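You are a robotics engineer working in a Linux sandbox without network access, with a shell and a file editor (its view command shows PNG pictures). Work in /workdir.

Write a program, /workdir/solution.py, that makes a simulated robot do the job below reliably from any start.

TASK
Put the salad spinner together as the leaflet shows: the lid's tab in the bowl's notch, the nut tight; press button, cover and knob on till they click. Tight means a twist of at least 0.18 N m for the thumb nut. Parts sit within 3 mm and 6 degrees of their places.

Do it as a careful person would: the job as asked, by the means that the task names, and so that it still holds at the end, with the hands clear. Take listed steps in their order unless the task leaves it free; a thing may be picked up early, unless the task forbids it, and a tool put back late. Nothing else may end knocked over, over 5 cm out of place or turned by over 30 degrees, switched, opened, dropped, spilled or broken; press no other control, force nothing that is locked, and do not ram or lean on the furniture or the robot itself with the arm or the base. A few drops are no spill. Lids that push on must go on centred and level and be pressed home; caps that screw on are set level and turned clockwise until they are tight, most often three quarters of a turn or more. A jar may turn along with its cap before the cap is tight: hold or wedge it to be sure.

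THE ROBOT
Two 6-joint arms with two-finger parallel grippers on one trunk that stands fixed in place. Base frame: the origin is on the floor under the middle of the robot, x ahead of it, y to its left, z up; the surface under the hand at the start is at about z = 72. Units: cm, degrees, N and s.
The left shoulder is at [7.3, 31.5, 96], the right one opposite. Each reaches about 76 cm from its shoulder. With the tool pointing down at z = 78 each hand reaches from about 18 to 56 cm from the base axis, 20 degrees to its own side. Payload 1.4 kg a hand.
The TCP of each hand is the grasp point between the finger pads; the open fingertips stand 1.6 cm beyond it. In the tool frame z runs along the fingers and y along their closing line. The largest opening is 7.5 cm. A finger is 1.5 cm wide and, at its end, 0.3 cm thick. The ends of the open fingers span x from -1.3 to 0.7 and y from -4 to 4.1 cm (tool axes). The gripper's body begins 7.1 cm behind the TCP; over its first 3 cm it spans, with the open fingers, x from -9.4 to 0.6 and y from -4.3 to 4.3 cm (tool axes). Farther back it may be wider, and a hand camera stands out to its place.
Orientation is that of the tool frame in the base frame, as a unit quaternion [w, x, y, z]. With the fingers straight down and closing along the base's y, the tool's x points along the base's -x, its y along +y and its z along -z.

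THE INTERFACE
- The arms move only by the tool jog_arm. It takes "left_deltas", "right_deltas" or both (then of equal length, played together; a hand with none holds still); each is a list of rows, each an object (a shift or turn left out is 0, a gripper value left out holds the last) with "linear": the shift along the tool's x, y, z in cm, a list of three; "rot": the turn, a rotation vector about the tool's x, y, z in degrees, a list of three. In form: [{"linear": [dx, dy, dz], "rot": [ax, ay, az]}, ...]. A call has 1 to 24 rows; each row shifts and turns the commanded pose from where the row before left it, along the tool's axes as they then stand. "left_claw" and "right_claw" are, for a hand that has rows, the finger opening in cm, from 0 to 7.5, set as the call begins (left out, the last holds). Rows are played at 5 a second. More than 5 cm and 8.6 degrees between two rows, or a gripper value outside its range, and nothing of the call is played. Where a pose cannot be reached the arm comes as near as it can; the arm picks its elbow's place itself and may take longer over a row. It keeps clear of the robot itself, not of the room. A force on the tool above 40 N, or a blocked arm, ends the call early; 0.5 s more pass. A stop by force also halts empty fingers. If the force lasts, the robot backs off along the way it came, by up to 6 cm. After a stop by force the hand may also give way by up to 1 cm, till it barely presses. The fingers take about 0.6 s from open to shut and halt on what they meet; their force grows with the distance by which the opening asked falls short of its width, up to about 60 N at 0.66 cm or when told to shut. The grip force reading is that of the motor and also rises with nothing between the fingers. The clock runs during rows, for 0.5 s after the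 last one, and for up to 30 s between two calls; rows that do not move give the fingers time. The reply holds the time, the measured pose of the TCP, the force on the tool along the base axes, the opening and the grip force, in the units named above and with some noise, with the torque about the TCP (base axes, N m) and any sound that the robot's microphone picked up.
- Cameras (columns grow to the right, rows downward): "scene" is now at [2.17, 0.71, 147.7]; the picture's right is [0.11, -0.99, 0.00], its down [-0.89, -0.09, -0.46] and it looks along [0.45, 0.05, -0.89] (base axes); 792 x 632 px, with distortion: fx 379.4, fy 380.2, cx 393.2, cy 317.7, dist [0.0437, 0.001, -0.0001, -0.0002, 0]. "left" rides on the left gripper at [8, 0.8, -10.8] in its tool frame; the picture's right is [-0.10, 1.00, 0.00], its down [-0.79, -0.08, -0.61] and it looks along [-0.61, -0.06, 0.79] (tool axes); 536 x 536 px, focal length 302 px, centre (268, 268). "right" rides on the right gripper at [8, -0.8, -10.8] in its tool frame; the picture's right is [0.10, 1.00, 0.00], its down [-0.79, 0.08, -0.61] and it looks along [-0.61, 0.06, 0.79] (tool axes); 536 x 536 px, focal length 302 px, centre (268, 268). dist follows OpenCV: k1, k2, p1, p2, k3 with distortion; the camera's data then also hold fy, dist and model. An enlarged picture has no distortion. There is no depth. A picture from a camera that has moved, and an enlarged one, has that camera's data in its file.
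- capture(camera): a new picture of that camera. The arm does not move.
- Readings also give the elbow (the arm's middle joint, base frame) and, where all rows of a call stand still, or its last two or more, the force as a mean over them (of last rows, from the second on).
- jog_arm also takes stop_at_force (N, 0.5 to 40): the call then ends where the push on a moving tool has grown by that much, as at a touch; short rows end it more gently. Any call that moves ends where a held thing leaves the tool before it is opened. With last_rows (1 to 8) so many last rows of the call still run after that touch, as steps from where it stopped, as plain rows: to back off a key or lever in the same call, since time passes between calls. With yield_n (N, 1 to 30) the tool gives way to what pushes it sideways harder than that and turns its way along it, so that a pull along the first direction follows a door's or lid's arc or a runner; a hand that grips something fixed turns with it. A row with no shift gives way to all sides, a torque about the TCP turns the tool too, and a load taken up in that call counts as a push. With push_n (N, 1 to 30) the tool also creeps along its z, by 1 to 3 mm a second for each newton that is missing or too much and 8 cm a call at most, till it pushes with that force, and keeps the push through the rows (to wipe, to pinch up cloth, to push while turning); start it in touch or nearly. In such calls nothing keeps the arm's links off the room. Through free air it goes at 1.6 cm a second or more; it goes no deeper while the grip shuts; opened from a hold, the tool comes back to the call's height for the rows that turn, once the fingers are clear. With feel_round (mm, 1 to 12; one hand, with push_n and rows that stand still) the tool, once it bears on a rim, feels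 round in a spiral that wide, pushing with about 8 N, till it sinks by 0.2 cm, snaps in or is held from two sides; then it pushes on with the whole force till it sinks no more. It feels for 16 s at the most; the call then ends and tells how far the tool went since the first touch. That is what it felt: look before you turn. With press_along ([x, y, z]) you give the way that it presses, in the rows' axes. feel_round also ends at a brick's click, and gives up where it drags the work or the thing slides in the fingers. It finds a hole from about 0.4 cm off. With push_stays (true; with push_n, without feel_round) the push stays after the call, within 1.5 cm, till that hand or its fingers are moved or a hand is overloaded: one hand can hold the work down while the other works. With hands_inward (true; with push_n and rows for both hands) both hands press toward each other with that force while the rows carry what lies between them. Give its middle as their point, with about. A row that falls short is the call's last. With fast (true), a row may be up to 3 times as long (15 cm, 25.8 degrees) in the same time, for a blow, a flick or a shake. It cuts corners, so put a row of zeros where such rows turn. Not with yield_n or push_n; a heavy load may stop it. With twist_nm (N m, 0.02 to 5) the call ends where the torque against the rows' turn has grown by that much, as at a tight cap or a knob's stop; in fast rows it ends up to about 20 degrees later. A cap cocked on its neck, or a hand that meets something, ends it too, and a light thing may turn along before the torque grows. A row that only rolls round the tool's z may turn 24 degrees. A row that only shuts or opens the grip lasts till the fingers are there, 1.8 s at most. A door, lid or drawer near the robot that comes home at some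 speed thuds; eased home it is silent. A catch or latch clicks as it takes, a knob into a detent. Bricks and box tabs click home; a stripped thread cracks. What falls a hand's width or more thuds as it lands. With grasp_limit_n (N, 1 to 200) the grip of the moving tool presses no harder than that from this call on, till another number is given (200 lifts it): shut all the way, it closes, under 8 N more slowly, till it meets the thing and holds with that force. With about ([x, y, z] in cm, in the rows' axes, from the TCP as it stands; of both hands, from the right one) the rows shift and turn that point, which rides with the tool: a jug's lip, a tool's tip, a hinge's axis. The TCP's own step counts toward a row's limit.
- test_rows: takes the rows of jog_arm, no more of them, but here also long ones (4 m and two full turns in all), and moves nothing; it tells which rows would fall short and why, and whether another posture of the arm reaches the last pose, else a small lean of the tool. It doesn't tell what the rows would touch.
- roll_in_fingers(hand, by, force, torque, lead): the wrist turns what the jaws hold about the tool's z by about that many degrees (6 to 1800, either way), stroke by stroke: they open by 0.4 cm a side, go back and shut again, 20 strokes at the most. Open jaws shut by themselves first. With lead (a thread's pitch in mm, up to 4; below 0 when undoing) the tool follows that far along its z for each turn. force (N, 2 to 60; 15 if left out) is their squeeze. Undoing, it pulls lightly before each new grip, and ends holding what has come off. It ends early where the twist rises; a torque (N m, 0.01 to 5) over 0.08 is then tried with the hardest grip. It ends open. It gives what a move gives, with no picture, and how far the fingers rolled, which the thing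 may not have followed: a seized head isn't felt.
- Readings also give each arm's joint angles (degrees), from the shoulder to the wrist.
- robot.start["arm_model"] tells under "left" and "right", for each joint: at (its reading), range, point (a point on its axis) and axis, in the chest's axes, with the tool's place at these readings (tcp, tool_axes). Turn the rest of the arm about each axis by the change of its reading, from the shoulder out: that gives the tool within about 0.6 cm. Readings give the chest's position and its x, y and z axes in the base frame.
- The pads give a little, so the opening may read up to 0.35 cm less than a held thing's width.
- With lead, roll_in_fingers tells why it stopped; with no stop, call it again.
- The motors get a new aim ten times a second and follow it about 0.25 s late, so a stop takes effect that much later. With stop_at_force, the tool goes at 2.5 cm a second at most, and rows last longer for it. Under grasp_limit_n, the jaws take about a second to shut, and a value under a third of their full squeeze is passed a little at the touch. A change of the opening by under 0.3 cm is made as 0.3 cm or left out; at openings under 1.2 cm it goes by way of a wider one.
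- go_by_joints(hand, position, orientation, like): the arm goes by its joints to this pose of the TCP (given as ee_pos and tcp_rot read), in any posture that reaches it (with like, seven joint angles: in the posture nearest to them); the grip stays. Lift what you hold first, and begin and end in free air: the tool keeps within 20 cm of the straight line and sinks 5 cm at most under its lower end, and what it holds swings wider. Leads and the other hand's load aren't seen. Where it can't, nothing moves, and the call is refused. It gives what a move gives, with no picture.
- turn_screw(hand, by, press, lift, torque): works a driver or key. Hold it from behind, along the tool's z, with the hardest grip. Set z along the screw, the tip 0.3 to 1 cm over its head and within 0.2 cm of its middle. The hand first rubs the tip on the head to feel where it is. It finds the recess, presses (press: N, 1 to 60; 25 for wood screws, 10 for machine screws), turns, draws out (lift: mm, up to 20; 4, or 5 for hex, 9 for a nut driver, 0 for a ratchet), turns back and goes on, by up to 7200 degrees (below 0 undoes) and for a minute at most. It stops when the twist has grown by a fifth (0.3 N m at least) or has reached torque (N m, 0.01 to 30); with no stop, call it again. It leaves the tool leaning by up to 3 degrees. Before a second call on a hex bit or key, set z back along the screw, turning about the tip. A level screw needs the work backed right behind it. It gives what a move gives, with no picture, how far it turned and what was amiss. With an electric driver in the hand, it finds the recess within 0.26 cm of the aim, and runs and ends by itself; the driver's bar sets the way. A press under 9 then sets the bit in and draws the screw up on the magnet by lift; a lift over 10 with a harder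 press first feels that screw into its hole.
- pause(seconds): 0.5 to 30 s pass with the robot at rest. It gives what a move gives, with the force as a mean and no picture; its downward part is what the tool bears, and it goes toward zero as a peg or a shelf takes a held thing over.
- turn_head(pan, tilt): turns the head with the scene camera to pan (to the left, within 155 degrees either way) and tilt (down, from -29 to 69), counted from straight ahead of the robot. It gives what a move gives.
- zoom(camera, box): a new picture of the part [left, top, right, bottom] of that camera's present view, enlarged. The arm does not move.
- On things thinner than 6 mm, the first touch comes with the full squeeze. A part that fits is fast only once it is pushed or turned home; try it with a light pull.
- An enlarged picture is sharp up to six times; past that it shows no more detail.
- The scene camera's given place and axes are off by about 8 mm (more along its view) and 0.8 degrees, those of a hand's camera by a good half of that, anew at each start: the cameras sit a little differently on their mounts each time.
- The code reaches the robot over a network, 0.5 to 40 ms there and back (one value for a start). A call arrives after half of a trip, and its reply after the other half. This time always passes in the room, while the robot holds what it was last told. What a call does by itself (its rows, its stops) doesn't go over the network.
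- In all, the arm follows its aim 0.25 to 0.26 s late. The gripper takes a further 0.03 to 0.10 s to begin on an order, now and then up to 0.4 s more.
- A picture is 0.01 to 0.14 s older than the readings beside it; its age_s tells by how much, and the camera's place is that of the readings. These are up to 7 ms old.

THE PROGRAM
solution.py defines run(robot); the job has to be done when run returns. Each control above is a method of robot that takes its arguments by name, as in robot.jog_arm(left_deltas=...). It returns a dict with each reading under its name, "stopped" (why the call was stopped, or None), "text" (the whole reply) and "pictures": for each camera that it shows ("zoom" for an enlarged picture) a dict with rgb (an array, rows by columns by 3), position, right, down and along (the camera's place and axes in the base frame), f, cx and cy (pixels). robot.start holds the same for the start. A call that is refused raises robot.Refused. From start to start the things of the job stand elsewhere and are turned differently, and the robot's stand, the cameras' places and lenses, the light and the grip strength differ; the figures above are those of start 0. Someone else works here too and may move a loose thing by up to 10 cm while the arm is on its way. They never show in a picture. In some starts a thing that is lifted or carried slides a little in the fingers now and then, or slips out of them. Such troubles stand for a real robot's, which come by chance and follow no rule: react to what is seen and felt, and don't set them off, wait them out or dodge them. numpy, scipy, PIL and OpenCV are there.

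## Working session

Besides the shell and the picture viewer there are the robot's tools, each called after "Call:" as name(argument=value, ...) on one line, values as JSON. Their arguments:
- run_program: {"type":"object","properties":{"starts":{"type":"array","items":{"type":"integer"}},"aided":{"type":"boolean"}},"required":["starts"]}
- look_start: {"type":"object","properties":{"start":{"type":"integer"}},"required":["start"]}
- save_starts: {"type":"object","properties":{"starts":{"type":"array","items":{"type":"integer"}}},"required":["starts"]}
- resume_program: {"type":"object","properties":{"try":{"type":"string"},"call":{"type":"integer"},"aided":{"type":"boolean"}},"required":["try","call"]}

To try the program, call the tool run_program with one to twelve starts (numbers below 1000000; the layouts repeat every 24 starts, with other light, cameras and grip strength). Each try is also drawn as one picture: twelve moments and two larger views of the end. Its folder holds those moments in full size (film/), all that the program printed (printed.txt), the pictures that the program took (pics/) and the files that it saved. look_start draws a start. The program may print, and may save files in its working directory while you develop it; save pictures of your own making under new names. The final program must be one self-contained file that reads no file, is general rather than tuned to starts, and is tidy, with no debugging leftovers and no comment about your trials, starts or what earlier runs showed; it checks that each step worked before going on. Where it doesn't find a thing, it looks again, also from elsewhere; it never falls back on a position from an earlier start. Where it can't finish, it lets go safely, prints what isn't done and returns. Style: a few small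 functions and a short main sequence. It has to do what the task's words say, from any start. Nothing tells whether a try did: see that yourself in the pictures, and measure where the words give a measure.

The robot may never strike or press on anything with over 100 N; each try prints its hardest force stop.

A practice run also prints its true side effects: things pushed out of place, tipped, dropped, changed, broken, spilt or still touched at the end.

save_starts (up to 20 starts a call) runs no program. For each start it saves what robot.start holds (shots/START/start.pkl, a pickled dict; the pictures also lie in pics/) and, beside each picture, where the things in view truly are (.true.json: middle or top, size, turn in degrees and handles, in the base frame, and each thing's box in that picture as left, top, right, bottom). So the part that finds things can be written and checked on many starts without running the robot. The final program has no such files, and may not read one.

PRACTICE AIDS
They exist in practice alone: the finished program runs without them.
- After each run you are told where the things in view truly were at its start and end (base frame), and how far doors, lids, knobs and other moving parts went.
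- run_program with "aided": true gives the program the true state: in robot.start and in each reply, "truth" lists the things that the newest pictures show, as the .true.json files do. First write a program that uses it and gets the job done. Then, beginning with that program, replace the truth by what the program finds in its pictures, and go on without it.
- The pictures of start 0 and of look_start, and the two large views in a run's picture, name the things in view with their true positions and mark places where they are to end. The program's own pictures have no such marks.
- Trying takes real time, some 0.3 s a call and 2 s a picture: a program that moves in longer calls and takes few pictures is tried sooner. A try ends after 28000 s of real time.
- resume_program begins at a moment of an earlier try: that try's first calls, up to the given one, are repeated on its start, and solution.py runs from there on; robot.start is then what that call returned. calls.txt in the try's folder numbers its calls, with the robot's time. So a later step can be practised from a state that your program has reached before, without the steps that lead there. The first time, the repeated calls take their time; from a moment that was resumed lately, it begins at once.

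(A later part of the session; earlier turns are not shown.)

```bash
cd /workdir && cat src/arm.py src/parts.py src/plan.py
```

```text
# ---------------------------------------------------------------- cameras and arms

class Mishap(Exception):
    """A step went wrong and may be tried again."""


class Camera:
    def __init__(self, robot, name, picture):
        self.robot, self.name = robot, name
        self.f, self.centre = picture['f'], np.array([picture['cx'], picture['cy']])
        self.size = np.array(picture['rgb'].shape[1::-1])

    def look(self, place, points, margin):
        """The view from this pose, enlarged on the points with a margin in cm."""
        points = np.reshape(apply(inv(place), points), (-1, 3))
        depth = np.maximum(points[:, 2:], 3)
        uv, pad = points[:, :2] / depth * self.f + self.centre, margin * self.f / depth
        low, high = np.clip((uv - pad).min(0), 0, self.size), np.clip((uv + pad).max(0), 0, self.size)
        half = self.size * np.clip(((high - low) / self.size).max(), 1 / 6, 0.99) / 2
        middle = np.clip((low + high) / 2, half, self.size - half)
        box = [int(round(v)) for v in np.r_[middle - half, middle + half]]
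        return View(self.robot.zoom(camera=self.name, box=box)['pictures']['zoom'], place)


class Head:
    """The scene camera, turned to the table once and for all. Its frame, made level, is the world's."""

    def __init__(self, robot):
        robot.turn_head(pan=0, tilt=57)
        picture = robot.capture(camera='scene')['pictures']['scene']
        self.camera, self.pose = Camera(robot, 'scene', picture), camera_pose(picture)

    def look(self, points, margin):
        return self.camera.look(self.pose, points, margin)


class Arm:
    """One arm. It learns how its joints' readings are off, and by how much friction leaves them behind their aims."""
    JERK = np.array([0.25, 0.15, 0.3, 0.15, 0.12, 0.12])
    STIFFNESS = np.array([80.0, 80.0, 80.0, 10.0, 10.0, 10.0])
    SUBSETS = [np.array([(k >> j) & 1 for j in range(6)], bool) for k in range(1, 64)]

    def __init__(self, robot, side):
        self.robot, self.side = robot, side
        self.camera = Camera(robot, side, robot.start['pictures'][side])
        self.offsets, self.shim, self.learnt = np.zeros(9), np.eye(4), np.zeros((2, 6))
        self.doubt = np.diag(np.square([1.5, 1.0, 1.5, 3.0, 2.5, 2.0, 1.5, 1.5, 0.6]))
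        self.load, self.held, self.clarity, self.clicked = None, None, 0.0, False
        self.read(robot.start)
        self.aim = self.pose
        self.lens = inv(self.pose) @ camera_pose(robot.start['pictures'][side])

    # ------------------------------------------------------------ where it is

    def place(self, q):
        return self.shim @ pose(self.offsets[6:]) @ forward(self.side, q + self.offsets[:6])

    def joints(self, T):
        return inverse(self.side, pose(-self.offsets[6:]) @ inv(self.shim) @ T) - self.offsets[:6]

    def radial(self):
        """Turns the arm's axes (outward, sideways, up) into those of the base."""
        return rot([0, 0, self.q[0]])

    def jacobian(self, point=(0, 0, 0), q=None):
        """Shift of a tool point, and turn, per degree of each joint, in the arm's axes."""
        q = self.q if q is None else q
        slopes = np.array([twist(self.place(q), self.place(q + 0.1 * e), point) * 10 for e in np.eye(6)])
        return (slopes.reshape(6, 2, 3) @ rot([0, 0, q[0]])).reshape(6, 6).T

    def error(self, target, point=(0, 0, 0)):
        """The way to the target for a tool point, in the arm's axes."""
        return (twist(self.pose, target, point).reshape(2, 3) @ self.radial()).ravel()

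    def read(self, reply):
        """The joint angles are rounded; the reading of the tool's position refines them."""
        a, s = reply[self.side + '_joint angles'], SIDE[self.side]
        q = np.array([-s * a[0], a[1], a[3] - 90, a[4] - 90, s * (a[5] - 90), s * a[6]])
        p = forward(self.side, q)[:3, 3]
        J = np.array([forward(self.side, q + 0.1 * e)[:3, 3] - p for e in np.eye(6)]).T * 10
        self.q = q + J.T @ np.linalg.solve(J @ J.T + 0.1 * np.eye(3), reply[self.side + '_ee_pos'] - p)
        self.pose = self.place(self.q)
        self.opening, self.torque = reply[self.side + '_grip_width'], reply[self.side + '_moment'][2]
        self.clicked |= 'snap' in reply.get('heard', '')

    def learn(self, seen, known):
        """Correct the offsets from a thing of known pose as the hand camera shows it; its turn about the upright is left out."""
        relative = inv(self.pose) @ seen
        self.unpin()
        seen = self.pose @ relative
        J = np.c_[np.kron(np.eye(2), self.radial()) @ self.jacobian(relative[:3, 3]), np.eye(6)[:, :3]][:5]
        error = np.r_[known[:3, 3] - seen[:3, 3], np.degrees(np.cross(seen[:3, 2], known[:3, 2]))[:2]]
        self.doubt += np.diag(np.square([0.15] * 6 + [0.05] * 3))
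        gain = self.doubt @ J.T @ np.linalg.inv(J @ self.doubt @ J.T + np.diag(np.square([0.1, 0.1, 0.1, 0.2, 0.2])))
        self.offsets += gain @ error
        self.doubt -= gain @ J @ self.doubt
        self.pose = self.place(self.q)
        self.pin(self.pose @ relative, known @ turn(z=yaw_of(inv(known) @ self.pose @ relative)))
        dbg('   learn', self.side, 'error', error, 'offsets', self.offsets)

    def pin(self, seen, known):
        """Shift the arm's idea of its pose so that, hereabouts, what it sees agrees with what is known."""
        self.shim = known @ inv(seen) @ self.shim
        self.pose = self.place(self.q)

    def unpin(self):
        self.pin(self.shim, np.eye(4))

    def look(self, points, margin):
        return self.camera.look(self.pose @ self.lens, points, margin)

    def blocker(self, margin=0.08):
        return hand_shape(self.opening, margin), self.pose

    # ------------------------------------------------------------ orders to the motors

    def finish(self, reply):
        self.read(reply)
        dbg_reply(self, reply)
        if reply['stopped']:
            self.aim = forward(self.side, self.q)
            raise Mishap('the %s arm %s' % (self.side, reply['stopped']))

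    def send(self, q):
        """Aim the joints at these angles in one hop."""
        q, s = np.clip(q, LOW, HIGH), SIDE[self.side]
        T = forward(self.side, q)
        reply = self.robot.go_by_joints(hand=self.side, position=T[:3, 3].tolist(),
                                        orientation=np.roll(Rotation.from_matrix(T[:3, :3]).as_quat(), 1).tolist(),
                                        like=np.array([-s * q[0], q[1], 0, q[2] + 90, q[3] + 90, s * q[4] + 90, s * q[5]]).tolist())
        self.aim = T
        self.finish(reply)

    def play(self, aims):
        """Pass smoothly through the joint aims."""
        rows = []
        for q in aims:
            T = forward(self.side, q)
            step = inv(self.aim) @ T
            shift, spin = step[:3, 3], rotvec(step)
            n = int(max(np.linalg.norm(shift) / 4.5, np.linalg.norm(spin) / 8)) + 1
            rows += [{'linear': (rot(-spin * k / n) @ shift / n).tolist(), 'rot': (spin / n).tolist()} for k in range(n)]
            self.aim = T
        for k in range(0, len(rows), 24):
            self.finish(self.robot.jog_arm(**{self.side + '_deltas': rows[k:k + 24]}))

    def grip(self, opening, force=40):
        orders = {self.side + '_deltas': [{'linear': [0, 0, 0]}] * (4 if opening else 7), self.side + '_claw': float(min(opening, 7.5))}
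        self.finish(self.robot.jog_arm(grasp_limit_n=force, **orders))

    # ------------------------------------------------------------ moving against friction

    def lags(self, q=None):
        """How far rising and falling joints stay behind their aims."""
        shoulder = max((self.q if q is None else q)[1], 0)
        return self.learnt + [[0.3, 0.55 + 0.02 * shoulder, 0.85, 1.1, 0.9, 0.8], [-0.3, -0.95 - 0.027 * shoulder, -1.15, -1.15, -0.9, -0.8]]

    def lead(self, motion, q=None):
        """The lag to expect in joints that move by this much; a joint at rest is aimed at mid-play."""
        rising, falling = self.lags(q)
        return (rising + falling) / 2 + np.clip(motion / 0.03, -1, 1) * (rising - falling) / 2

    def note_lag(self, aim, motion, went):
        """Learn from where the joints came to rest: one that did not stir needs more."""
        stuck = went * np.sign(motion) < 0.04
        for way, known, learnt in zip((1, -1), self.lags(), self.learnt):
            excess = aim - self.q - known
            learnt += np.where(stuck, way * np.clip(way * excess + 0.06, 0.06, 0.3), np.clip(0.5 * excess, -0.6, 0.6)) * (way * motion > 0.02)
        self.learnt = np.clip(self.learnt, -1.5, 1.5)

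    def relax(self):
        self.send(self.q + self.lead(np.zeros(6)))

    def step(self, motion, free=True):
        """Move the joints by a little. Their lag is learnt only in free air."""
        before, aim = self.q, self.q + motion + self.lead(motion)
        self.send(aim)
        if free:
            self.note_lag(aim, motion, self.q - before)
        dbg('      step', motion, 'went', self.q - before, 'lag', aim - self.q, level=2)

    def nudge(self, target, tolerance, point=(0, 0, 0), free=True):
        """One step toward the target by the steadiest joints that will do. Gives whether any was worth while."""
        error, J = self.error(target, point) / tolerance, self.jacobian(point) / np.reshape(tolerance, (6, 1))
        choices = []
        for use in self.SUBSETS:
            motion = np.zeros(6)
            motion[use] = np.linalg.solve(J[:, use].T @ J[:, use] + 0.02 * np.eye(use.sum()), J[:, use].T @ error)
            choices.append((np.sum((J @ motion - error) ** 2) + np.sum((J * self.JERK * use) ** 2), motion))
        cost, motion = min(choices, key=first)
        if cost < error @ error - 0.3:
            self.step(motion, free)
        return cost < error @ error - 0.3

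    def settle(self, target, tolerance, point=(0, 0, 0), tries=6):
        """Bring a tool point within the tolerance (arm's axes) of the target."""
        for _ in range(tries):
            if np.any(np.abs(self.error(target, point)) > tolerance):
                self.nudge(target, tolerance, point)

    def slide(self, target, point=(0, 0, 0), free=True):
        """To the target along a straight line, piece by piece."""
        start, way = self.pose, twist(self.pose, target, point)
        n = int(np.linalg.norm(way[:3]) / 1.5) + 1
        for k in range(1, n + 1):
            self.nudge(nudged(start, way * k / n, apply(start, point)), (0.1, 0.1, 0.2, 1.5, 1.5, 1.5), point, free)

    def touch_down(self, target):
        """Straight down toward the target, till something bears the load."""
        reach = 0.6
        while reach < 1.3 and self.pose[2, 3] > target[2, 3]:
            height = self.pose[2, 3]
            self.nudge(rise(height - reach - target[2, 3]) @ target, (0.2, 0.2, 0.1, 2, 2, 2), free=False)
            reach = 0.6 if height - self.pose[2, 3] > 0.25 else reach + 0.4

    def lifted(self, q, point, height, outward=0.0):
        """The joint angles that raise a tool point by the shoulder and the wrist's pitch alone."""
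        goal = apply(self.place(q), point) + rot([0, 0, q[0]]) @ [outward, 0, height]
        for _ in range(3):
            way = (goal - apply(self.place(q), point)) @ rot([0, 0, q[0]])
            q = q + np.eye(6)[:, [1, 3]] @ np.linalg.solve(self.jacobian(point, q)[np.ix_([0, 2], [1, 3])], way[[0, 2]])
        return q

    def peck(self, gap, depth, point, sweep=True):
        """Down by the shoulder alone, whose arc is sure. If held up past the gap, sweep outward."""
        start, aim = apply(self.pose, point)[2], self.q + self.lead(np.eye(6)[1])
        rising, falling = self.lags()
        aim[1] += 0.5 * gap
        for _ in range(7):
            aim[1] += 0.3
            self.send(aim)
            sunk = start - apply(self.pose, point)[2]
            dbg('      peck', sunk, 'lag', aim - self.q, level=2)
            if sunk > depth:
                break
            if sweep and sunk > gap - 0.15 and aim[1] - self.q[1] > rising[1] + 0.45:
                aim[3] = min(aim[3], self.q[3] + falling[3]) - 0.25

    def push(self, q, force, point, moving=False):
        """Aim the joints so far past these angles that a tool point bears down with the force."""
        torques = -self.jacobian(point, q)[2] * np.degrees(0.01) * force
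        self.send(q + self.lead(q - self.q if moving else torques * [0, 1, 1, 1, 0, 0]) + np.degrees(torques / self.STIFFNESS))

    def arc(self, centre):
        """The joint angles that take the leaning hand clockwise about its fingertips, 4 degrees apart, as far as it reaches."""
        path = self.joints(np.array([hand_pose(centre, heading, 45) @ pose(-TIP) for heading in range(120, -121, -4)]))
        return path[((path > STEADY + 10) & (path < HIGH - 10)).all(1)]

    def go(self, *targets):
        """Through the poses in turn, by joint steps of some 3 cm."""
        q, aims, motion = self.q, [], np.zeros(6)
        for T in targets:
            goal = np.clip(self.joints(T), LOW, HIGH)
            way = twist(self.place(q), self.place(goal))
            length = max(np.linalg.norm(way[:3]), np.linalg.norm(way[3:]) / 2.2)
            if length > 0.05:
                n, motion = int(length / 3) + 2, goal - q
                shares = (1 - np.cos(np.arange(1, n + 1) * np.pi / n)) / 4 + np.arange(1, n + 1) / n / 2
                aims += [q + motion * share + self.lead(motion, q + motion * share) for share in shares]
                q = goal
        if aims:
            self.play(aims[:-1])
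            self.send(aims[-1])
            self.learnt = self.learnt * 0.5
            motion = motion * (np.abs(motion) > 1.5)
            self.note_lag(aims[-1], motion, motion)


TABLE, BOARD, THREAD = 72.0, 72.8, 0.75
# Windows of hue, saturation and brightness (as a multiple of the picture's median).
COLOURS = {'white': ((-99, 199), (-1, 55), (1.12, 9)), 'black': ((-99, 199), (-1, 100), (0, 0.58)),
           'green': ((35, 68), (100, 999), (0.3, 9)), 'yellow': ((17.5, 30), (165, 999), (0.4, 9)),
           'orange': ((7, 16.5), (172, 999), (0.5, 9)), 'red': ((-8, 6), (140, 999), (0.4, 9))}
SPOKES = {'drive plate': 8, 'small gear': 12, 'large gear': 24}
# Turns after which a part looks nearly, but not quite, the same.
TWINS = {'drive plate': (0, 45), 'lid': (0, -8, 8), 'small gear': (0, 30, 60), 'large gear': range(0, 90, 15), 'cover': (0, 180)}
ROUND = range(0, 360, 15)


class Part:
    """What is known of a part.

    blob: core radius, outer radius and height of its patch of colour; period: the turn that leaves it unchanged (0 if round);
    leaning, lying: the tilts at which it may be found on an edge or on its side;
    holds: (point where the fingertips may cross it, headings of the hand, width), best first;
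    mate, seat: the part that carries it, and its origin in that part's frame;
    gates: heights over the seat where it must be centred, and how well;
    drop: how far over the seat it may be let go."""

    def __init__(self, name, colour=None, blob=None, period=0, leaning=(), lying=(), holds=(), mate=None, seat=None, gates=(), drop=0.1, play=0):
        self.name, self.shape, self.colour, self.blob = name, SHAPES[name], colour, blob
        self.period, self.leaning, self.lying = period, leaning, lying
        self.mate, self.seat, self.gates, self.drop, self.play = mate, seat, gates, drop, play
        self.big = self.shape.radius > 6
        self.pose, self.placed, self.fast, self.tight = None, False, False, False
        grips = [(pose(point) @ hand_pose((0, 0, 0), heading, lean) @ pose(UP * np.interp(abs(lean), (45, 65, 115, 135), (0, 0.55, 0.55, 0.1)) - TIP),
                  width, 0.6 * rank) for rank, (points, headings, width) in enumerate(holds)
                 for point, heading in zip(np.broadcast_to(points, (len(headings), 3)), headings) for lean in range(-180, 180, 5)]
        if name == 'knob':
            grips += [(pose(self.shape.middle) @ turn(z=spin) @ turn(x=side) @ hand_pose((0, 0, 1), 0, 0), 3.3, 0.6)
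                      for spin in range(0, 360, 10) for side in (90, -90)]
        self.grips = [np.array(column) for column in zip(*grips)]

    def attitudes(self):
        """The ways it may be turned as it lies about."""
        spins = np.arange(3) * 120 / SPOKES[self.name] if self.name in SPOKES else np.arange(0, self.period or 1, 15)
        flat = [turn(y=angle) @ turn(z=spin) for angle in ([0] if self.big else [0, 180]) for spin in spins]
        leaning = [turn(z=a) @ turn(y=angle) @ turn(z=spin - a) for angle in self.leaning
                   for a in range(0, 360, 60 if angle < 25 else 30) for spin in spins]
        lying = [turn(z=a) @ turn(y=angle) @ turn(z=spin) for angle in self.lying
                 for a in range(0, 360, 30) for spin in (spins if self.period < 360 else (0, 90, 180, 270))]
        return flat + leaning + lying

    def odds(self, T):
        """Parts mostly stand upright."""
        return 1.0 if tilt(T) < 4 or self.name == 'knob' else 0.85 if self.name == 'crank' and tilt(T) > 40 else 0.96


def make_parts():
    """The parts in the leaflet's order."""
    rim = [[apply(turn(z=a), (0, y, z)) for a in ROUND for y in (8.22, -8.22)] for z in (6.45, 6.7)]
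    parts = [
        Part('bowl'),
        Part('basket', 'green', (7.0, 15.0, 4.0), holds=[(points, np.repeat(ROUND, 2), 0.46) for points in rim],
             mate='bowl', seat=(0, 0, 0.9), gates=[(9.0, 0.5), (1.9, 0.15)], drop=1.3),
        Part('drive plate', 'white', (7.0, 13.0, 1.7), 90,
             holds=[((0, 0, 1.0), ROUND, 1.54), ((0, 0, 1.7), ROUND, 1.54), ((0, 0, 2.9), ROUND, 0.8)],
             mate='bowl', seat=(0, 0, 8.72), gates=[(2.3, 0.25), (0.8, 0.12)], drop=0.2),
        Part('lid', 'white', (8.0, 14.0, 1.8), 360,
             holds=[((*AXLE, 2.0), ROUND, 0.76), ((*AXLE, 3.2), ROUND, 0.76), ((*BOSS, 0.5), ROUND, 3.0)],
             mate='bowl', seat=(0, 0, 10.29), gates=[(3.0, 0.25), (0.8, 0.12)], drop=0.2),
        Part('bush', 'black', (1.7, 3.5, 1.2), 0, (20, 40), (90,), [((0, 0, 0.7), ROUND, 3.2), ((0, 0, 0.95), ROUND, 3.2)],
             mate='lid', seat=(0, 0, -0.6), gates=[(3.05, 0.12), (1.65, 0.1)], drop=0.3),
        Part('small gear', 'yellow', (1.3, 3.0, 1.2), 90, (20, 38), (90, 70, 112),
             [((0, 0, 0.42), ROUND, 2.6), ((0, 0, 0.6), ROUND, 2.6), ((0, 0, 1.15), ROUND, 1.76)],
             mate='drive plate', seat=(0, 0, 2.45), gates=[(1.55, 0.04)], drop=0.3, play=10),
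        Part('large gear', 'orange', (2.5, 5.0, 1.5), 90, (17,), (120,), [((0, 0, 1.4), ROUND, 2.04), ((0, 0, 1.9), ROUND, 2.04)],
             mate='lid', seat=(*AXLE, 0.85), gates=[(4.63, 0.06), (1.1, 0.1)], drop=0.2, play=3),
        Part('button', 'red', (1.6, 3.5, 1.6), 0, (30, 100), (73,), [((0, 0, 1.85), ROUND, 2.8)],
             mate='lid', seat=(*BOSS, 0.02), gates=[(1.38, 0.1)], drop=0.3),
        Part('cover', 'green', (4.0, 8.0, 2.5), 360, (9,), (90,), [((0, 0, 1.5), (0, 180), 5.8), ((0, 0, 2.1), (0, 180), 5.8)],
             mate='lid', seat=(AXLE[0] - 1.41, 0, 0), gates=[(5.5, 0.4), (2.6, 0.2), (1.75, 0.07)], drop=0.3),
        Part('crank', 'white', (2.2, 6.0, 1.2), 360, (18,), (90, 163), [((*PIN, 1.2), ROUND, 0.8), ((*PIN, 1.5), ROUND, 0.8), ((0.6, 0, 0.45), (0, 180), 2.8)],
             mate='large gear', seat=(0, 0, 2.6), gates=[(2.05, 0.15), (0.9, 0.04)], drop=0.05, play=6),
        Part('nut', 'black', (1.5, 3.5, 1.2), 0, (18, 35), (90,), [((0, 0, 0.45), ROUND, 2.6), ((0, 0, 0.7), ROUND, 2.6)],
             mate='lid', seat=(*AXLE, 4.37 + THREAD), gates=[(0.4, 0.06)], drop=0.05),
        Part('knob', 'green', (1.6, 3.8, 1.7), 0, (60, 110), (86,), [((0, 0, 1.2), ROUND, 2.4), ((0, 0, 1.8), ROUND, 2.4)],
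             mate='crank', seat=(*PIN, 0.9), gates=[(1.7, 0.08)], drop=0.6)]
    return {part.name: part for part in parts}


# ---------------------------------------------------------------- choosing how to take a part

def solids(things):
    """Each loft of the (shape, pose, wall) things as a box with round corners; with a wall, as a tube."""
    frames, sizes = [], []
    for shape, T, wall in things:
        for points in (piece.reshape(-1, 3) for piece in shape.lofts):
            middle, half = (points.max(0) + points.min(0)) / 2, np.ptp(points, axis=0) / 2
            corner = (half[:2].sum() - np.abs(points - middle)[:, :2].sum(1).max()) / (2 - np.sqrt(2))
            frames.append(inv(T @ pose(middle)))
            sizes.append([*half, min(corner, *half[:2]), wall or 99])
    return np.array(frames), np.array(sizes)


@functools.cache
def hand_points(opening):
    """Points on the hand and on its camera's line of sight, each with the room it needs."""
    shares = np.r_[0:2:0.2, 2:3.01:0.125]
    rings = np.array([np.interp(shares, range(4), column) for column in FINGER.reshape(4, -1).T]).T.reshape(-1, 4, 3)
    one = np.concatenate([rings[:, a] + (rings[:, b] - rings[:, a]) * s for a, b in ((0, 1), (3, 2)) for s in np.linspace(0, 1, 4)])
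    one = np.c_[one + [0, opening / 2, 0], 0.1 + 0.1 * np.maximum(-one[:, 2], 0)]
    body = [[x, y, z, 1.5] for x in (-9.4, -6, -2.7, 0.6) for y in (-4.3, -1.5, 1.5, 4.3) for z in (-7.5, -11, -15)]
    camera = [[8.5, 0, -11.4, 3.1], [4, 0, -10.5, 2.0], *([8 * s, 0, -10.8 * s, 0.2] for s in (0.35, 0.5, 0.65, 0.8))]
    return np.concatenate([one, one * [1, -1, 1, 1], body, camera])


def room(T, hand, obstacles, floor):
    """How far the hand, in this pose, stays clear of the obstacles and of the floor."""
    points, need = apply(T, hand[:, :3]), hand[:, 3]
    frames, sizes = obstacles
    near = np.linalg.norm(frames[:, :3] @ T[:, 3], axis=1) < np.linalg.norm(sizes[:, :3], axis=1) + 20
    frames, sizes = frames[near], sizes[near, None]
    d = np.abs(points @ frames[:, :3, :3].transpose(0, 2, 1) + frames[:, None, :3, 3]) - sizes[..., :3]
    flat = d[..., :2] + sizes[..., 3:4]
    side = np.linalg.norm(np.maximum(flat, 0), axis=2) + np.minimum(flat.max(2), 0) - sizes[..., 3]
    side = np.maximum(side, -side - sizes[..., 4])
    distance = np.hypot(np.maximum(side, 0), np.maximum(d[..., 2], 0)) + np.minimum(np.maximum(side, d[..., 2]), 0)
    ground = points[:, 2] - np.where(need > 1.4, BOARD, floor)
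    return (np.minimum(distance.min(0, initial=99), ground) - need).min()


def awkwardness(arm, T):
    """What it costs to hold the tool in these poses; endless near the joints' limits."""
    q, slope = arm.joints(T), T[..., 2, 2]
    cost = (q[..., 4] / 45) ** 2 + (q[..., 5] / 65) ** 2 + (np.maximum(-30 - q[..., 2], 0) / 16) ** 2 + 9 * np.maximum(0.8 + slope, 0) ** 2
    return np.where(((q > LOW + 6) & (q < HIGH - 6)).all(-1) & (slope < -0.3), cost, np.inf)


def cheapest(costs, limit):
    """The indices of the costs under the limit, cheapest first."""
    under = np.nonzero(costs < limit)
    return np.transpose(under)[np.argsort(costs[under])]


def free_spots(view, part, others):
    """For either side and the middle, a place near the robot where the table looks bare and even."""
    spots, reach = [], part.shape.radius + 1.5
    disc = np.concatenate([np.c_[circle(r, 30), np.zeros(30)] for r in np.linspace(0.3, reach, 8)])
    for wish in ((35, 25), (35, 0), (35, -25)):
        places = np.mgrid[-5:13:1.5, -13:13.1:1.5, :1].reshape(3, -1).T + [*wish, BOARD]
        colours = np.log(view.sample(view.project(places[:, None] + disc)[0]) + 10)
        colours -= 0.7 * colours.mean(2, keepdims=True)
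        uneven = np.linalg.norm(colours - np.median(colours, axis=1, keepdims=True), axis=2).max(1)
        gaps = np.min([np.linalg.norm((places - apply(other.pose, other.shape.middle))[:, :2], axis=1) - other.shape.radius for other in others], axis=0)
        costs = 30 * np.maximum(uneven - 0.1, 0) + np.linalg.norm(places[:, :2] - wish, axis=1) / 8 + np.maximum(reach + 5 - gaps, 0) / 2
        spots.append((costs.min(), places[costs.argmin()]))
    return [spot for cost, spot in spots if cost < max(3, min(spots, key=first)[0] + 0.5)]


class Move:
    """A way to take a part from its start to a goal: to its seat if it goes home, else to a spot on the table."""

    def __init__(self, cost, arm, grip, width, start, goal, home):
        self.cost, self.arm, self.grip, self.width = cost, arm, grip, width
        self.start, self.goal, self.home = start, goal, home

    def gripping(self):
        return max(self.width - 0.6, 0.1) < self.arm.opening < self.width + 0.6


class Planner:
    """Chooses the least awkward way to move a part, with room for the hand at both ends."""

    def __init__(self, arms, part, seats, obstacles):
        self.arms, self.part, self.seats, self.obstacles = arms, part, np.array(seats), obstacles
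        self.grips, self.widths, self.ranks = part.grips
        self.around, self.known = solids(obstacles), {}
        self.seating = 1.6 * self.holding(self.seats[:, None] @ self.grips)

    def holding(self, poses):
        return np.array([awkwardness(arm, poses) for arm in self.arms])

    def squeeze(self, T, opening, things, floor):
        """What it costs that the hand has little room."""
        gap = room(T, hand_points(min(opening, 7.5)), things, floor)
        return np.inf if gap < 0 else 3 * max(0.15 - gap, 0)

    def taking(self, start):
        """The squeeze, by grip, of taking the part from this pose."""
        things = solids(self.obstacles + [(self.part.shape, start, None)] * (self.part.name != 'basket'))
        on_edge = min(abs(tilt(start) - flat) for flat in (0, 180, *self.part.lying)) > 4
        floor = apply(start, self.part.shape.points)[:, 2].min() + 0.6 * on_edge
        return lambda k: self.squeeze(start @ self.grips[k], self.widths[k] + 1.4, things, floor)

    def leaving(self, a, k):
        """The cost of the best seat for this arm and grip, and that seat."""
        best = np.inf, None
        for s, in cheapest(self.seating[a, :, k], self.seating[a, :, k].min() + 1):
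            T = rise(self.part.drop) @ self.seats[s] @ self.grips[k]
            key = (np.round(T, 2) + 0.0).tobytes(), self.widths[k]
                self.known[key] = 0 if self.part.name == 'basket' else self.squeeze(T, self.widths[k] + 0.7, self.around, TABLE)
            best = min(best, (self.seating[a, s, k] + self.known[key], self.seats[s]), key=first)
        return best

    def direct(self, start, limit=np.inf):
        """The best move from the start to a seat, or None if it would cost more than the limit."""
        costs, taking, best = self.holding(start @ self.grips) + self.ranks, self.taking(start), None
        bounds = costs + self.seating.min(1)
        for a, k in cheapest(bounds, limit):
            if bounds[a, k] >= limit:
                break
            cost, seat = self.leaving(a, k)
            if cost + costs[a, k] < limit and (cost := cost + costs[a, k] + taking(k)) < limit:
                limit, best = cost, Move(cost, self.arms[a], self.grips[k], self.widths[k], start, seat, True)
        return best

    def detour(self, start, spots, limit):
        """The best move to one of the spots, counting what is left to do from there."""
        part, taking, best, seen = self.part, self.taking(start), None, set()
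        costs = self.holding(start @ self.grips) + self.ranks
        for k in np.nonzero(costs.min(0) < limit)[0]:
            costs[:, k] += taking(k)
        usable = np.nonzero(costs.min(0) < limit)[0]
        hands = np.array([hand_pose(spot + 2 * UP, heading, lean) for spot in spots for heading in ROUND for lean in range(-50, 51, 10)])
        turns = hands[:, None, :3, :3] @ self.grips[usable, :3, :3].transpose(0, 2, 1)
        tilts = np.degrees(np.arccos(np.clip(turns[..., 2, 2], -1, 1)))
        rests = np.where(tilts < 45, 0, part.lying[0] if part.lying and part.period < 360 else 0)
        slack = abs(tilts - np.where(rests, 85, 0))
        bounds = costs[:, None, usable] + self.holding(hands)[..., None] + 1.5 + np.where(slack < 21, (slack / 14) ** 2, np.inf)
        headings = np.degrees(np.where(rests, np.arctan2(turns[..., 1, 2], turns[..., 0, 2]), np.arctan2(turns[..., 1, 0], turns[..., 0, 0])))
        kinds = np.round(headings % np.where(rests, 360, part.period or 1) / 20)
        for a, h, u in cheapest(bounds, limit):
            kind, k = (*hands[h, :2, 3], rests[h, u], kinds[h, u]), usable[u]
            if bounds[a, h, u] >= limit or kind in seen:
                continue
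            goal = resting(part, pose(R=turns[h, u]), *hands[h, :2, 3], BOARD)
            cost = bounds[a, h, u] + self.squeeze(goal @ self.grips[k], self.widths[k] + 1.2, self.around, BOARD)
            if cost < limit:
                seen.add(kind)
                settled = pose(R=rot(unit(np.cross(UP, goal[:3, 2])) * (rests[h, u] - tilts[h, u]))) @ goal
                later = self.direct(resting(part, settled, *hands[h, :2, 3], BOARD), min(limit - cost, 7))
                cost += later.cost if later else 7 + rests[h, u] / 60
            if cost < limit:
                limit, best = cost, Move(cost, self.arms[a], self.grips[k], self.widths[k], start, goal, False)
        return best
```

```bash
cd /workdir && cat src/kin.py src/vis.py src/survey.py
```

```text
import functools

import cv2
import numpy as np
from scipy.spatial.transform import Rotation

UP = np.array([0.0, 0.0, 1.0])
SIDE = {'left': 1.0, 'right': -1.0}
LOW = np.array([-140.0, -85.0, -72.0, -175.0, -85.0, -115.0])
HIGH = np.array([140.0, 115.0, 82.0, -5.0, 85.0, 115.0])
STEADY = np.array([-140.0, -85.0, -50.0, -175.0, -85.0, -115.0])
FLIP = np.diag([-1.0, 1.0, -1.0])


def unit(v):
    v = np.asarray(v, float)
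    return v / np.maximum(np.linalg.norm(v, axis=-1, keepdims=True), 1e-12)


def rot(degrees):
    """Rotation matrix of a rotation vector in degrees."""
    return cv2.Rodrigues(np.radians(np.asarray(degrees, float)))[0]


def rotvec(R):
    return np.degrees(Rotation.from_matrix(R[:3, :3]).as_rotvec())


def pose(p=(0, 0, 0), R=None):
    T = np.eye(4)
    T[:3, 3] = p
    if R is not None:
        T[:3, :3] = R
    return T


def turn(x=0.0, y=0.0, z=0.0):
    return pose(R=rot([x, y, z]))


def inv(T):
    return pose(-T[:3, :3].T @ T[:3, 3], T[:3, :3].T)


def apply(T, points):
    return np.asarray(points, float) @ T[:3, :3].T + T[:3, 3]


def wrap(angle, period=360.0):
    return (angle + period / 2) % period - period / 2


def forward(side, q):
    """Tool pose for the joint angles (yaw, shoulder, elbow, pitch, swing, roll)."""
    T = pose([6, 30 * SIDE[side], 96]) @ turn(z=q[0]) @ pose([2, 0, 0]) @ turn(y=q[1])
    T = T @ pose([0, 0, 26.4]) @ turn(y=q[2]) @ pose([24.5, 0, 6]) @ turn(y=q[3])
    return T @ pose([0, 0, -7.4]) @ turn(x=q[4]) @ turn(z=q[5]) @ pose([-4.4, 0, -16.63], FLIP)


def inverse(side, T):
    """Joint angles for a tool pose, or for many; beyond reach the elbow comes out past its limit."""
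    R = T[..., :3, :3] @ FLIP
    x, y, z = np.moveaxis(T[..., :3, 3] + R @ [4.4, 0, 16.63] - [6, 30 * SIDE[side], 96], -1, 0)
    yaw = np.arctan2(y, x)
    c, s = np.cos(yaw)[..., None], np.sin(yaw)[..., None]
    ahead, across = c * R[..., 0, :] + s * R[..., 1, :], c * R[..., 1, :] - s * R[..., 0, :]
    pitch = np.arctan2(ahead[..., 2], R[..., 2, 2])
    swing, roll = np.arcsin(np.clip(-across[..., 2], -1, 1)), np.arctan2(across[..., 0], across[..., 1])
    r, h = np.hypot(x, y) - 2 + 7.4 * np.sin(pitch), z + 7.4 * np.cos(pitch)
    fore = np.hypot(24.5, 6)
    bend = np.arccos(np.clip((r * r + h * h - 26.4 ** 2 - fore ** 2) / (2 * 26.4 * fore), -1, 1))
    shoulder = np.arctan2(r, h) - np.arctan2(fore * np.sin(bend), 26.4 + fore * np.cos(bend))
    elbow = bend - np.arctan2(24.5, 6)
    return np.degrees(np.stack([yaw, shoulder, elbow, pitch - shoulder - elbow, swing, roll], -1))


def hand_pose(p, heading, lean):
    """Tool pose whose fingers lean from straight down toward the heading."""
    return pose(p, rot([0, 0, heading]) @ rot([0, -lean, 0]) @ FLIP)


def rise(height):
    return pose([0, 0, height])


def twist(A, B, point=(0, 0, 0)):
    """Shift of a point, and turn, in base axes, that take pose A to pose B."""
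    return np.r_[apply(B, point) - apply(A, point), rotvec(B[:3, :3] @ A[:3, :3].T)]


def tilt(T):
    return np.degrees(np.arccos(np.clip(T[2, 2], -1, 1)))


def yaw_of(T):
    return np.degrees(np.arctan2(T[1, 0] - T[0, 1], T[0, 0] + T[1, 1]))


def first(item):
    return item[0]


# ---------------------------------------------------------------- shapes and edge fitting

class Shape:
    """Solids given as lofts (rings x points x 3, bottom up, anticlockwise), with their edges.

    A loft that ends on its first ring is a hoop; any other is capped."""

    def __init__(self, *lofts):
        self.lofts = lofts
        ends, normals, triangles = [], [], []
        for loft in lofts:
            hoop = np.allclose(loft[0], loft[-1])
            caps = loft[[-2, 1]] if hoop else loft[[0, -1]] * 0 + loft[[0, -1]].mean(1, keepdims=True)
            a = np.concatenate([caps[:1], loft, caps[1:]])
            b = np.roll(a, -1, axis=1)
            n = unit(np.cross(b[1:] - a[:-1], a[1:] - b[:-1]))
            ends += [np.stack([a[1:-1], b[1:-1]], 2), np.stack([a[1:-2], a[2:-1]], 2)]
            normals += [np.stack([n[:-1], n[1:]], 2), np.stack([np.roll(n, 1, axis=1), n], 2)[1:-1]]
            triangles += [np.stack([a[1:-1], b[1:-1], b[2:]], 2), np.stack([a[:-2], b[1:-1], a[1:-1]], 2)]
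        self.ends = np.concatenate([e.reshape(-1, 2, 3) for e in ends])
        self.normals = np.concatenate([n.reshape(-1, 2, 3) for n in normals])
        self.triangles = np.concatenate([t.reshape(-1, 3, 3) for t in triangles])
        self.sharp = (self.normals[:, 0] * self.normals[:, 1]).sum(1) < 0.82
        self.points = np.concatenate([loft.reshape(-1, 3) for loft in lofts])
        self.middle = (self.points.min(0) + self.points.max(0)) / 2
        self.radius = np.linalg.norm(self.points - self.middle, axis=1).max()


def loft(*rings, at=(0, 0)):
    """Rings are pairs of a flat outline and its height."""
    return np.array([np.c_[np.add(outline, at), np.full(len(outline), z)] for outline, z in rings])


def circle(radius, n=40):
    a = np.arange(n) * 2 * np.pi / n
    return np.reshape(radius, (-1, 1)) * np.c_[np.cos(a), np.sin(a)]


def lathe(*profile, at=(0, 0), n=40):
    return loft(*[(circle(r, n), z) for r, z in profile], at=at)


def hoop(inner, outer, bottom, top, at=(0, 0), n=72):
    return lathe((inner, bottom), (outer, bottom), (outer, top), (inner, top), (inner, bottom), at=at, n=n)


def prism(outline, bottom, top, at=(0, 0)):
    return loft((outline, bottom), (outline, top), at=at)


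def oblong(length, width, corner=0.0):
    signs = np.array([[1, 1], [-1, 1], [-1, -1], [1, -1]])
    centres = signs * [length / 2 - corner, width / 2 - corner]
    if not corner:
        return centres
    arcs = circle(corner, 24)
    return np.concatenate([c + np.roll(arcs, -6 * k, axis=0)[:7] for k, c in enumerate(centres)])


def cog(teeth, flank, phase=0.0):
    """Outline of a gear; the flank lists (radius, half width) from root to tip."""
    half = [(r, np.arcsin(w / r)) for r, w in flank]
    tooth = np.array([(r, -a) for r, a in half] + half[::-1])
    a = (np.arange(teeth)[:, None] * 2 * np.pi / teeth + tooth[:, 1] + np.radians(phase)).ravel()
    return np.tile(tooth[:, 0], teeth)[:, None] * np.c_[np.cos(a), np.sin(a)]


class View:
    """A picture without distortion, and the pose of its camera."""

    def __init__(self, picture, camera=None):
        self.rgb = np.ascontiguousarray(picture['rgb'])
        self.f, self.centre = picture['f'], np.array([picture['cx'], picture['cy']]) - 0.5
        self.size = np.array(self.rgb.shape[1::-1])
        self.camera = camera_pose(picture) if camera is None else camera
        self.eye = self.camera[:3, 3]
        self.smooth = cv2.GaussianBlur(self.rgb.astype(np.float32), (0, 0), 0.8)

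    def moved(self, T):
        self.camera = T @ self.camera
        self.eye = self.camera[:3, 3]
        return self

    def project(self, points):
        p = (points - self.eye) @ self.camera[:3, :3]
        depth = np.maximum(p[..., 2], 0.5)
        return p[..., :2] / depth[..., None] * self.f + self.centre, depth

    def ray(self, pixel):
        return unit(self.camera[:3, :3] @ np.r_[(pixel - self.centre) / self.f, 1])

    def at_height(self, pixel, z):
        ray = self.ray(pixel)
        return self.eye + ray * (z - self.eye[2]) / min(ray[2], -0.02)

    def sample(self, pixels):
        xy = pixels.astype(np.float32)
        return cv2.remap(self.smooth, xy[..., 0], xy[..., 1], cv2.INTER_LINEAR, borderMode=cv2.BORDER_REPLICATE)


def camera_pose(picture):
    axes = np.array([picture['right'], picture['down'], picture['along']], float).T
    return pose(picture['position'], Rotation.from_matrix(axes).as_matrix())


def cross2(a, b):
    return a[..., 0] * b[..., 1] - a[..., 1] * b[..., 0]


def hidden(view, points, triangles):
    """Which points lie behind any of the triangles."""
    uv, depth = view.project(points)
    corners, depths = view.project(triangles)
    area = cross2(corners[:, 1] - corners[:, 0], corners[:, 2] - corners[:, 0])
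    corners, depths, area = corners[area < -1e-6], depths[area < -1e-6], area[area < -1e-6]
    low, high = corners.min(1), corners.max(1)
    u, v = uv[:, :1], uv[:, 1:]
    i, j = np.nonzero((u >= low[:, 0]) & (u <= high[:, 0]) & (v >= low[:, 1]) & (v <= high[:, 1]))
    d = corners[j] - uv[i, None]
    share = cross2(d[:, [1, 2, 0]], d[:, [2, 0, 1]]) / area[j, None]
    covered = (share >= 0).all(1) & ((share / depths[j]).sum(1) * (depth[i] - 0.02) > 1)
    return np.bincount(i[covered], minlength=len(points)) > 0


def outline(view, shape, T, blockers=(), count=700):
    """Points of the shape's creases and contours that the view shows, and their directions."""
    eye = apply(inv(T), view.eye)
    facing = (shape.normals * (eye - shape.ends[:, :1])).sum(2) > 0
    edges = np.nonzero((facing[:, 0] != facing[:, 1]) | (shape.sharp & facing.any(1)))[0]
    uv = view.project(apply(T, shape.ends[edges]))[0]
    near = ((uv.max(1) > 0) & (uv.min(1) < view.size)).all(1)
    length = np.minimum(np.linalg.norm(uv[:, 1] - uv[:, 0], axis=1), 400) * near + 1e-9
    total = np.cumsum(length)
    steps = np.arange(0.5, count) * total[-1] / count
    k = np.searchsorted(total, steps)
    edges, share = edges[k], (total[k] - steps) / length[k]
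    along = shape.ends[edges, 1] - shape.ends[edges, 0]
    points = shape.ends[edges, 0] + along * share[:, None]
    lifted = apply(T, points + 0.012 * unit(shape.normals[edges].sum(1)))
    uv = view.project(lifted)[0]
    seen = ((uv > 3) & (uv < view.size - 4)).all(1)
    for body, place in [*blockers, (shape, T)]:
        seen[seen] = ~hidden(view, lifted[seen], apply(place, body.triangles))
    return points[seen], unit(along[seen])


def edge_offsets(view, points, along, reach):
    """For each point: the edge's normal in the picture, the way to the likeliest edge, its clarity."""
    uv = view.project(points)[0]
    tangent = unit(view.project(points + 0.01 * along)[0] - uv)
    normal = tangent[:, ::-1] * [1, -1]
    step = max(0.7, reach / 10)
    way = np.arange(-int(2.5 * reach / step) - 3, int(2.5 * reach / step) + 4) * step
    line = uv[:, None] + way[:, None] * normal[:, None]
    sides = [view.sample(line + k * (1.5 + step) * tangent[:, None]) for k in (-1, 0, 1)]
    colour = sum(sides) / 3
    rise = np.linalg.norm(colour[:, 2:] - colour[:, :-2], axis=2) / (2 * step) ** 0.6
    slant = np.linalg.norm(sides[2] - sides[0], axis=2)[:, 2:-2] / (2 * step) ** 0.6
    before, peak, after = rise[:, :-2], rise[:, 1:-1], rise[:, 2:]
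    contrast = np.maximum(peak - 0.4 * slant, 0) / (1.2 + 0.012 * colour[:, 2:-2].mean(2))
    clarity = contrast ** 2 / (contrast ** 2 + 1) * ((peak > before) & (peak >= after))
    way = way[2:-2] + 0.5 * step * (after - before) / np.maximum(2 * peak - before - after, 1e-6)
    best = np.argmax(clarity * np.exp(-0.5 * (way / reach) ** 2), axis=1)
    rows = np.arange(len(uv))
    return normal, np.where(clarity[rows, best] > 0, way[rows, best], 0), clarity[rows, best]


def pixel_slopes(view, points, normal, pivot):
    """How far the points move along their normals for a shift, and a turn about the pivot."""
    p = (points - view.eye) @ view.camera[:3, :3]
    g = np.c_[normal, -(normal * p[:, :2]).sum(1) / p[:, 2]] * (view.f / p[:, 2:]) @ view.camera[:3, :3].T
    return np.c_[g, np.cross(points - pivot, g) * np.radians(1)]


def nudged(T, step, pivot):
    return pose(pivot + step[:3], rot(step[3:])) @ pose(-pivot) @ T


def fit(view, shape, T, blockers=(), reach=(12, 6, 3, 1.5), doubt=(1.0, 10.0), count=700):
    """Draw the pose onto the picture's edges. Gives the share of edges that match, and the pose.

    The doubt (cm and degrees, or one for each base axis) tells how far the first pose may be off."""
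    stiffness = np.repeat(1 / np.square(doubt), 6 // len(doubt))
    gone, score = np.zeros(6), 0.0
    for span in reach:
        local, along = outline(view, shape, T, blockers, count)
        if len(local) < 12:
            return 0.0, T
        for _ in range(3):
            points, pivot = apply(T, local), apply(T, shape.middle)
            normal, way, clarity = edge_offsets(view, points, along @ T[:3, :3].T, span)
            slopes, step = pixel_slopes(view, points, normal, pivot), np.zeros(6)
            for scale in (span, 0.6 * span, 0.35 * span):
                weight = clarity / (1 + ((way - slopes @ step) / scale) ** 2) ** 2 / (2 * span) ** 2
                step = np.linalg.solve(slopes.T @ (slopes * weight[:, None]) + np.diag(stiffness),
                                       slopes.T @ (weight * way) - stiffness * gone)
            T, gone = nudged(T, step, pivot), gone + step
        score = np.mean(clarity * np.exp(-0.5 * ((way - slopes @ step) / (0.6 * span)) ** 2))
    return float(score), T


def edge_maps(view, shrink, liking=None):
    """Clarity of edges in a shrunken picture, one spread map for each of eight directions."""
    small = cv2.resize(view.smooth, None, fx=1 / shrink, fy=1 / shrink, interpolation=cv2.INTER_AREA)
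    gx, gy = cv2.Sobel(small, -1, 1, 0) / 4, cv2.Sobel(small, -1, 0, 1) / 4
    xx, yy, xy = (gx * gx).sum(2), (gy * gy).sum(2), (gx * gy).sum(2)
    clarity = (xx + yy) / (xx + yy + (3 + 0.08 * small.mean(2)) ** 2)
    if liking is not None:
        clarity *= cv2.dilate(cv2.resize(liking.astype(np.float32), small.shape[1::-1]), np.ones((3, 3)))
    angle = np.arctan2(2 * xy, xx - yy)
    maps = [clarity * np.maximum(np.cos(angle - k * np.pi / 4), 0) ** 2 for k in range(8)]
    return np.array([cv2.GaussianBlur(cv2.dilate(m.astype(np.float32), np.ones((3, 3))), (0, 0), 1.0) for m in maps])


def search(view, shape, guesses, slack, liking=None, blockers=(), keep=5, doubt=(1.5, 15.0)):
    """Slide each guess up to slack (cm) across the picture, and fit the best. Gives (score, pose), best first."""
    depth = view.project(apply(guesses[0], shape.middle))[1]
    shrink = max(1.5, shape.radius * view.f / depth / 30)
    span = int(slack * view.f / depth / shrink) + 1
    maps = np.pad(edge_maps(view, shrink, liking), ((0, 0), (span, span + 2), (span, span + 2)))
    windows = np.lib.stride_tricks.sliding_window_view(maps, (2 * span + 1, 2 * span + 1), axis=(1, 2))
    found = []
    for T in guesses:
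        local, along = outline(view, shape, T, blockers, 160)
        if len(local) < 10:
            continue
        points = apply(T, local)
        uv = view.project(points)[0]
        way = view.project(points + 0.01 * along @ T[:3, :3].T)[0] - uv
        direction = np.round(np.arctan2(way[:, 0], -way[:, 1]) * 8 / np.pi).astype(int) % 8
        u, v = (uv / shrink).astype(int).T
        scores = windows[direction, v, u].mean(0)
        down, right = np.array(np.unravel_index(scores.argmax(), scores.shape)) - span
        found.append((scores.max(), pose(view.camera[:3, :2] @ [right, down] * shrink * depth / view.f) @ T))
    found.sort(key=first, reverse=True)
    reach = np.geomspace(2.5 * shrink, 1.8, 4)
    fits = [fit(view, shape, T, blockers, reach, doubt, 350) for _, T in found[:keep]]
    return sorted(fits, key=first, reverse=True)


# ---------------------------------------------------------------- finding the parts

def likeness(view, colour):
    """Which pixels of the view have this colour."""
    hsv = cv2.cvtColor(view.smooth / 255, cv2.COLOR_RGB2HSV) * [0.5, 255, 1]
    hsv[..., 0] = (hsv[..., 0] + 20) % 180 - 20
    hsv[..., 2] /= np.median(hsv[..., 2])
    low, high = np.transpose(COLOURS[colour])
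    return ((hsv > low) & (hsv < high)).all(2)


def silhouette(view, shape, T):
    mask = np.zeros(view.rgb.shape[:2], np.uint8)
    for corners in np.clip(view.project(apply(T, shape.triangles))[0], -3000, 3000).round().astype(np.int32):
        cv2.fillConvexPoly(mask, corners, 1)
    return mask


def blobs(view, part, known):
    """Places on the table with a patch of the part's colour and size, likeliest first."""
    if part.name == 'bowl':
        guesses = [pose([x, y, TABLE]) for x in (40, 52, 64) for y in range(-48, 49, 12)]
        fits = search(view, part.shape, guesses, 7, keep=8, doubt=(1.0, 0.5))
        return [view.at_height(view.project(apply(T, part.shape.middle))[0], TABLE + part.shape.middle[2]) for _, T in fits]
    if part.colour == 'white':
        mask = view.smooth.min(2) / np.median(view.smooth.max(2))
    else:
        mask = likeness(view, part.colour).astype(np.float32)
    for other in known:
        if other.colour == part.colour:
            mask[cv2.dilate(silhouette(view, other.shape, other.pose), np.ones((5, 5))) > 0] = np.median(mask)
    core, around, height = part.blob
    x, y = np.mgrid[15:90:0.3, -78:78:0.3]
    grid = np.dstack([x, y, np.full_like(x, TABLE + height)])
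    uv = view.project(grid)[0].astype(np.float32)
    plan = cv2.GaussianBlur(cv2.remap(mask, uv[..., 0], uv[..., 1], cv2.INTER_LINEAR), (0, 0), core / 0.6)
    ring = [np.roll(plan, shift, (0, 1)) for shift in circle(around / 0.3, 12).round().astype(int)]
    response = (plan - np.sort(ring, axis=0)[-3]) * (x > 23) * (x < (78 if part.big else 71))
    peaks = (response >= cv2.dilate(response, np.ones((int(around * 4) | 1,) * 2))) & (response > 0.08)
    return grid[peaks][np.argsort(-response[peaks])]


def resting(part, attitude, x, y, floor):
    """The part's pose, so turned, with its middle over (x, y) and its lowest point on the floor."""
    points, middle = apply(attitude, part.shape.points), apply(attitude, part.shape.middle)
    return pose([x - middle[0], y - middle[1], floor - points[:, 2].min()]) @ attitude


def overlap(view, part, T, liking, blockers):
    """How well the part's colour fills its silhouette and ends with it; 1 where colour tells nothing."""
    if part.big or part.colour == 'white':
        return 1.0
    inside = silhouette(view, part.shape, T)
    width = int(0.25 * view.f / view.project(T[:3, 3])[1]) + 2
    around = cv2.dilate(inside, np.ones((2 * width + 1,) * 2)) > 0
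    for body, place in blockers:
        if body not in SHAPES.values():
            around &= silhouette(view, body, place) == 0
    inside, liking = (inside > 0) & around, liking & around
    return min(1.0, 0.25 + (inside & liking).sum() / max(1, (inside | liking).sum()))


def polish(view, shape, T, blockers, doubt):
    """Fit afresh from poses close by, since edges that lie close together are easily mistaken."""
    best = fit(view, shape, T, blockers, (3, 1.8), doubt)
    for _ in range(3):
        score, T = best
        pivot = apply(T, shape.middle)
        depth = view.project(pivot)[1]
        size = min(0.03 * shape.radius + 0.04, 8 * depth / view.f)
        axes = np.array([*view.camera[:3, :2].T, unit(pivot - view.eye) * min(depth / shape.radius, 3 * doubt[0] / size)])
        for shift in np.r_[axes, -axes, 2 * axes[2:], -2 * axes[2:]] * size:
            best = max(best, fit(view, shape, pose(shift) @ T, blockers, (4, 2.5, 1.8), doubt, 400), key=first)
        if best[0] < score + 0.02:
            break
    return best


def match(view, part, guesses, slack, doubt, blockers=(), twins=True):
    """The best fit near any of the guesses, as (score, pose); edges and colour both count."""
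    liking = None if part.big else likeness(view, part.colour)
    fits = search(view, part.shape, guesses, slack, liking, blockers, 5 if part.big else 10, doubt)
    if not fits:
        return 0.0, guesses[0]
    T = max(fits, key=lambda item: item[0] * overlap(view, part, item[1], liking, blockers) * part.odds(item[1]))[1]
    if part.name == 'bowl':
        T = mark_turn(view, T)
    score, T = polish(view, part.shape, T, blockers, doubt)
    if twins and part.name in TWINS:
        twins = [T @ turn(z=a) for a in TWINS[part.name]]
        score, T = max((fit(view, part.shape, P, blockers, (6, 3, 1.8), doubt, 1500) for P in twins), key=first)
    return score * overlap(view, part, T, liking, blockers), T


def mark_turn(view, T):
    """Turn the bowl's pose so that its mark lies on the green triangle under the notch."""
    green = cv2.GaussianBlur(likeness(view, 'green').astype(np.float32), (0, 0), 3)
    poses = [T @ turn(z=a) for a in range(0, 360, 2)]
    probes = [[0, -9.4, 8.4], [-1.5, -9.2, 7.6], [1.5, -9.2, 7.6], [0, -9.4, 9.6]]
    uv = view.project(np.array([apply(P, probes) for P in poses]))[0].astype(np.float32)
    seen = cv2.remap(green, uv[..., 0], uv[..., 1], cv2.INTER_LINEAR)
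    return poses[np.argmax(seen[:, 0] - seen[:, 1:].max(1))]


def locate(view, part, spot, floors, doubt):
    """Fit the part, however it lies on one of the floors, to the patch of colour at the spot."""
    pixel, guesses = view.project(spot)[0], []
    for floor in floors:
        for attitude in part.attitudes():
            level = apply(resting(part, attitude, 0, 0, floor), part.shape.middle)[2]
            guesses.append(resting(part, attitude, *view.at_height(pixel, level)[:2], floor))
    return match(view, part, guesses, min(4.0, 0.8 + 0.7 * part.shape.radius), doubt)
```

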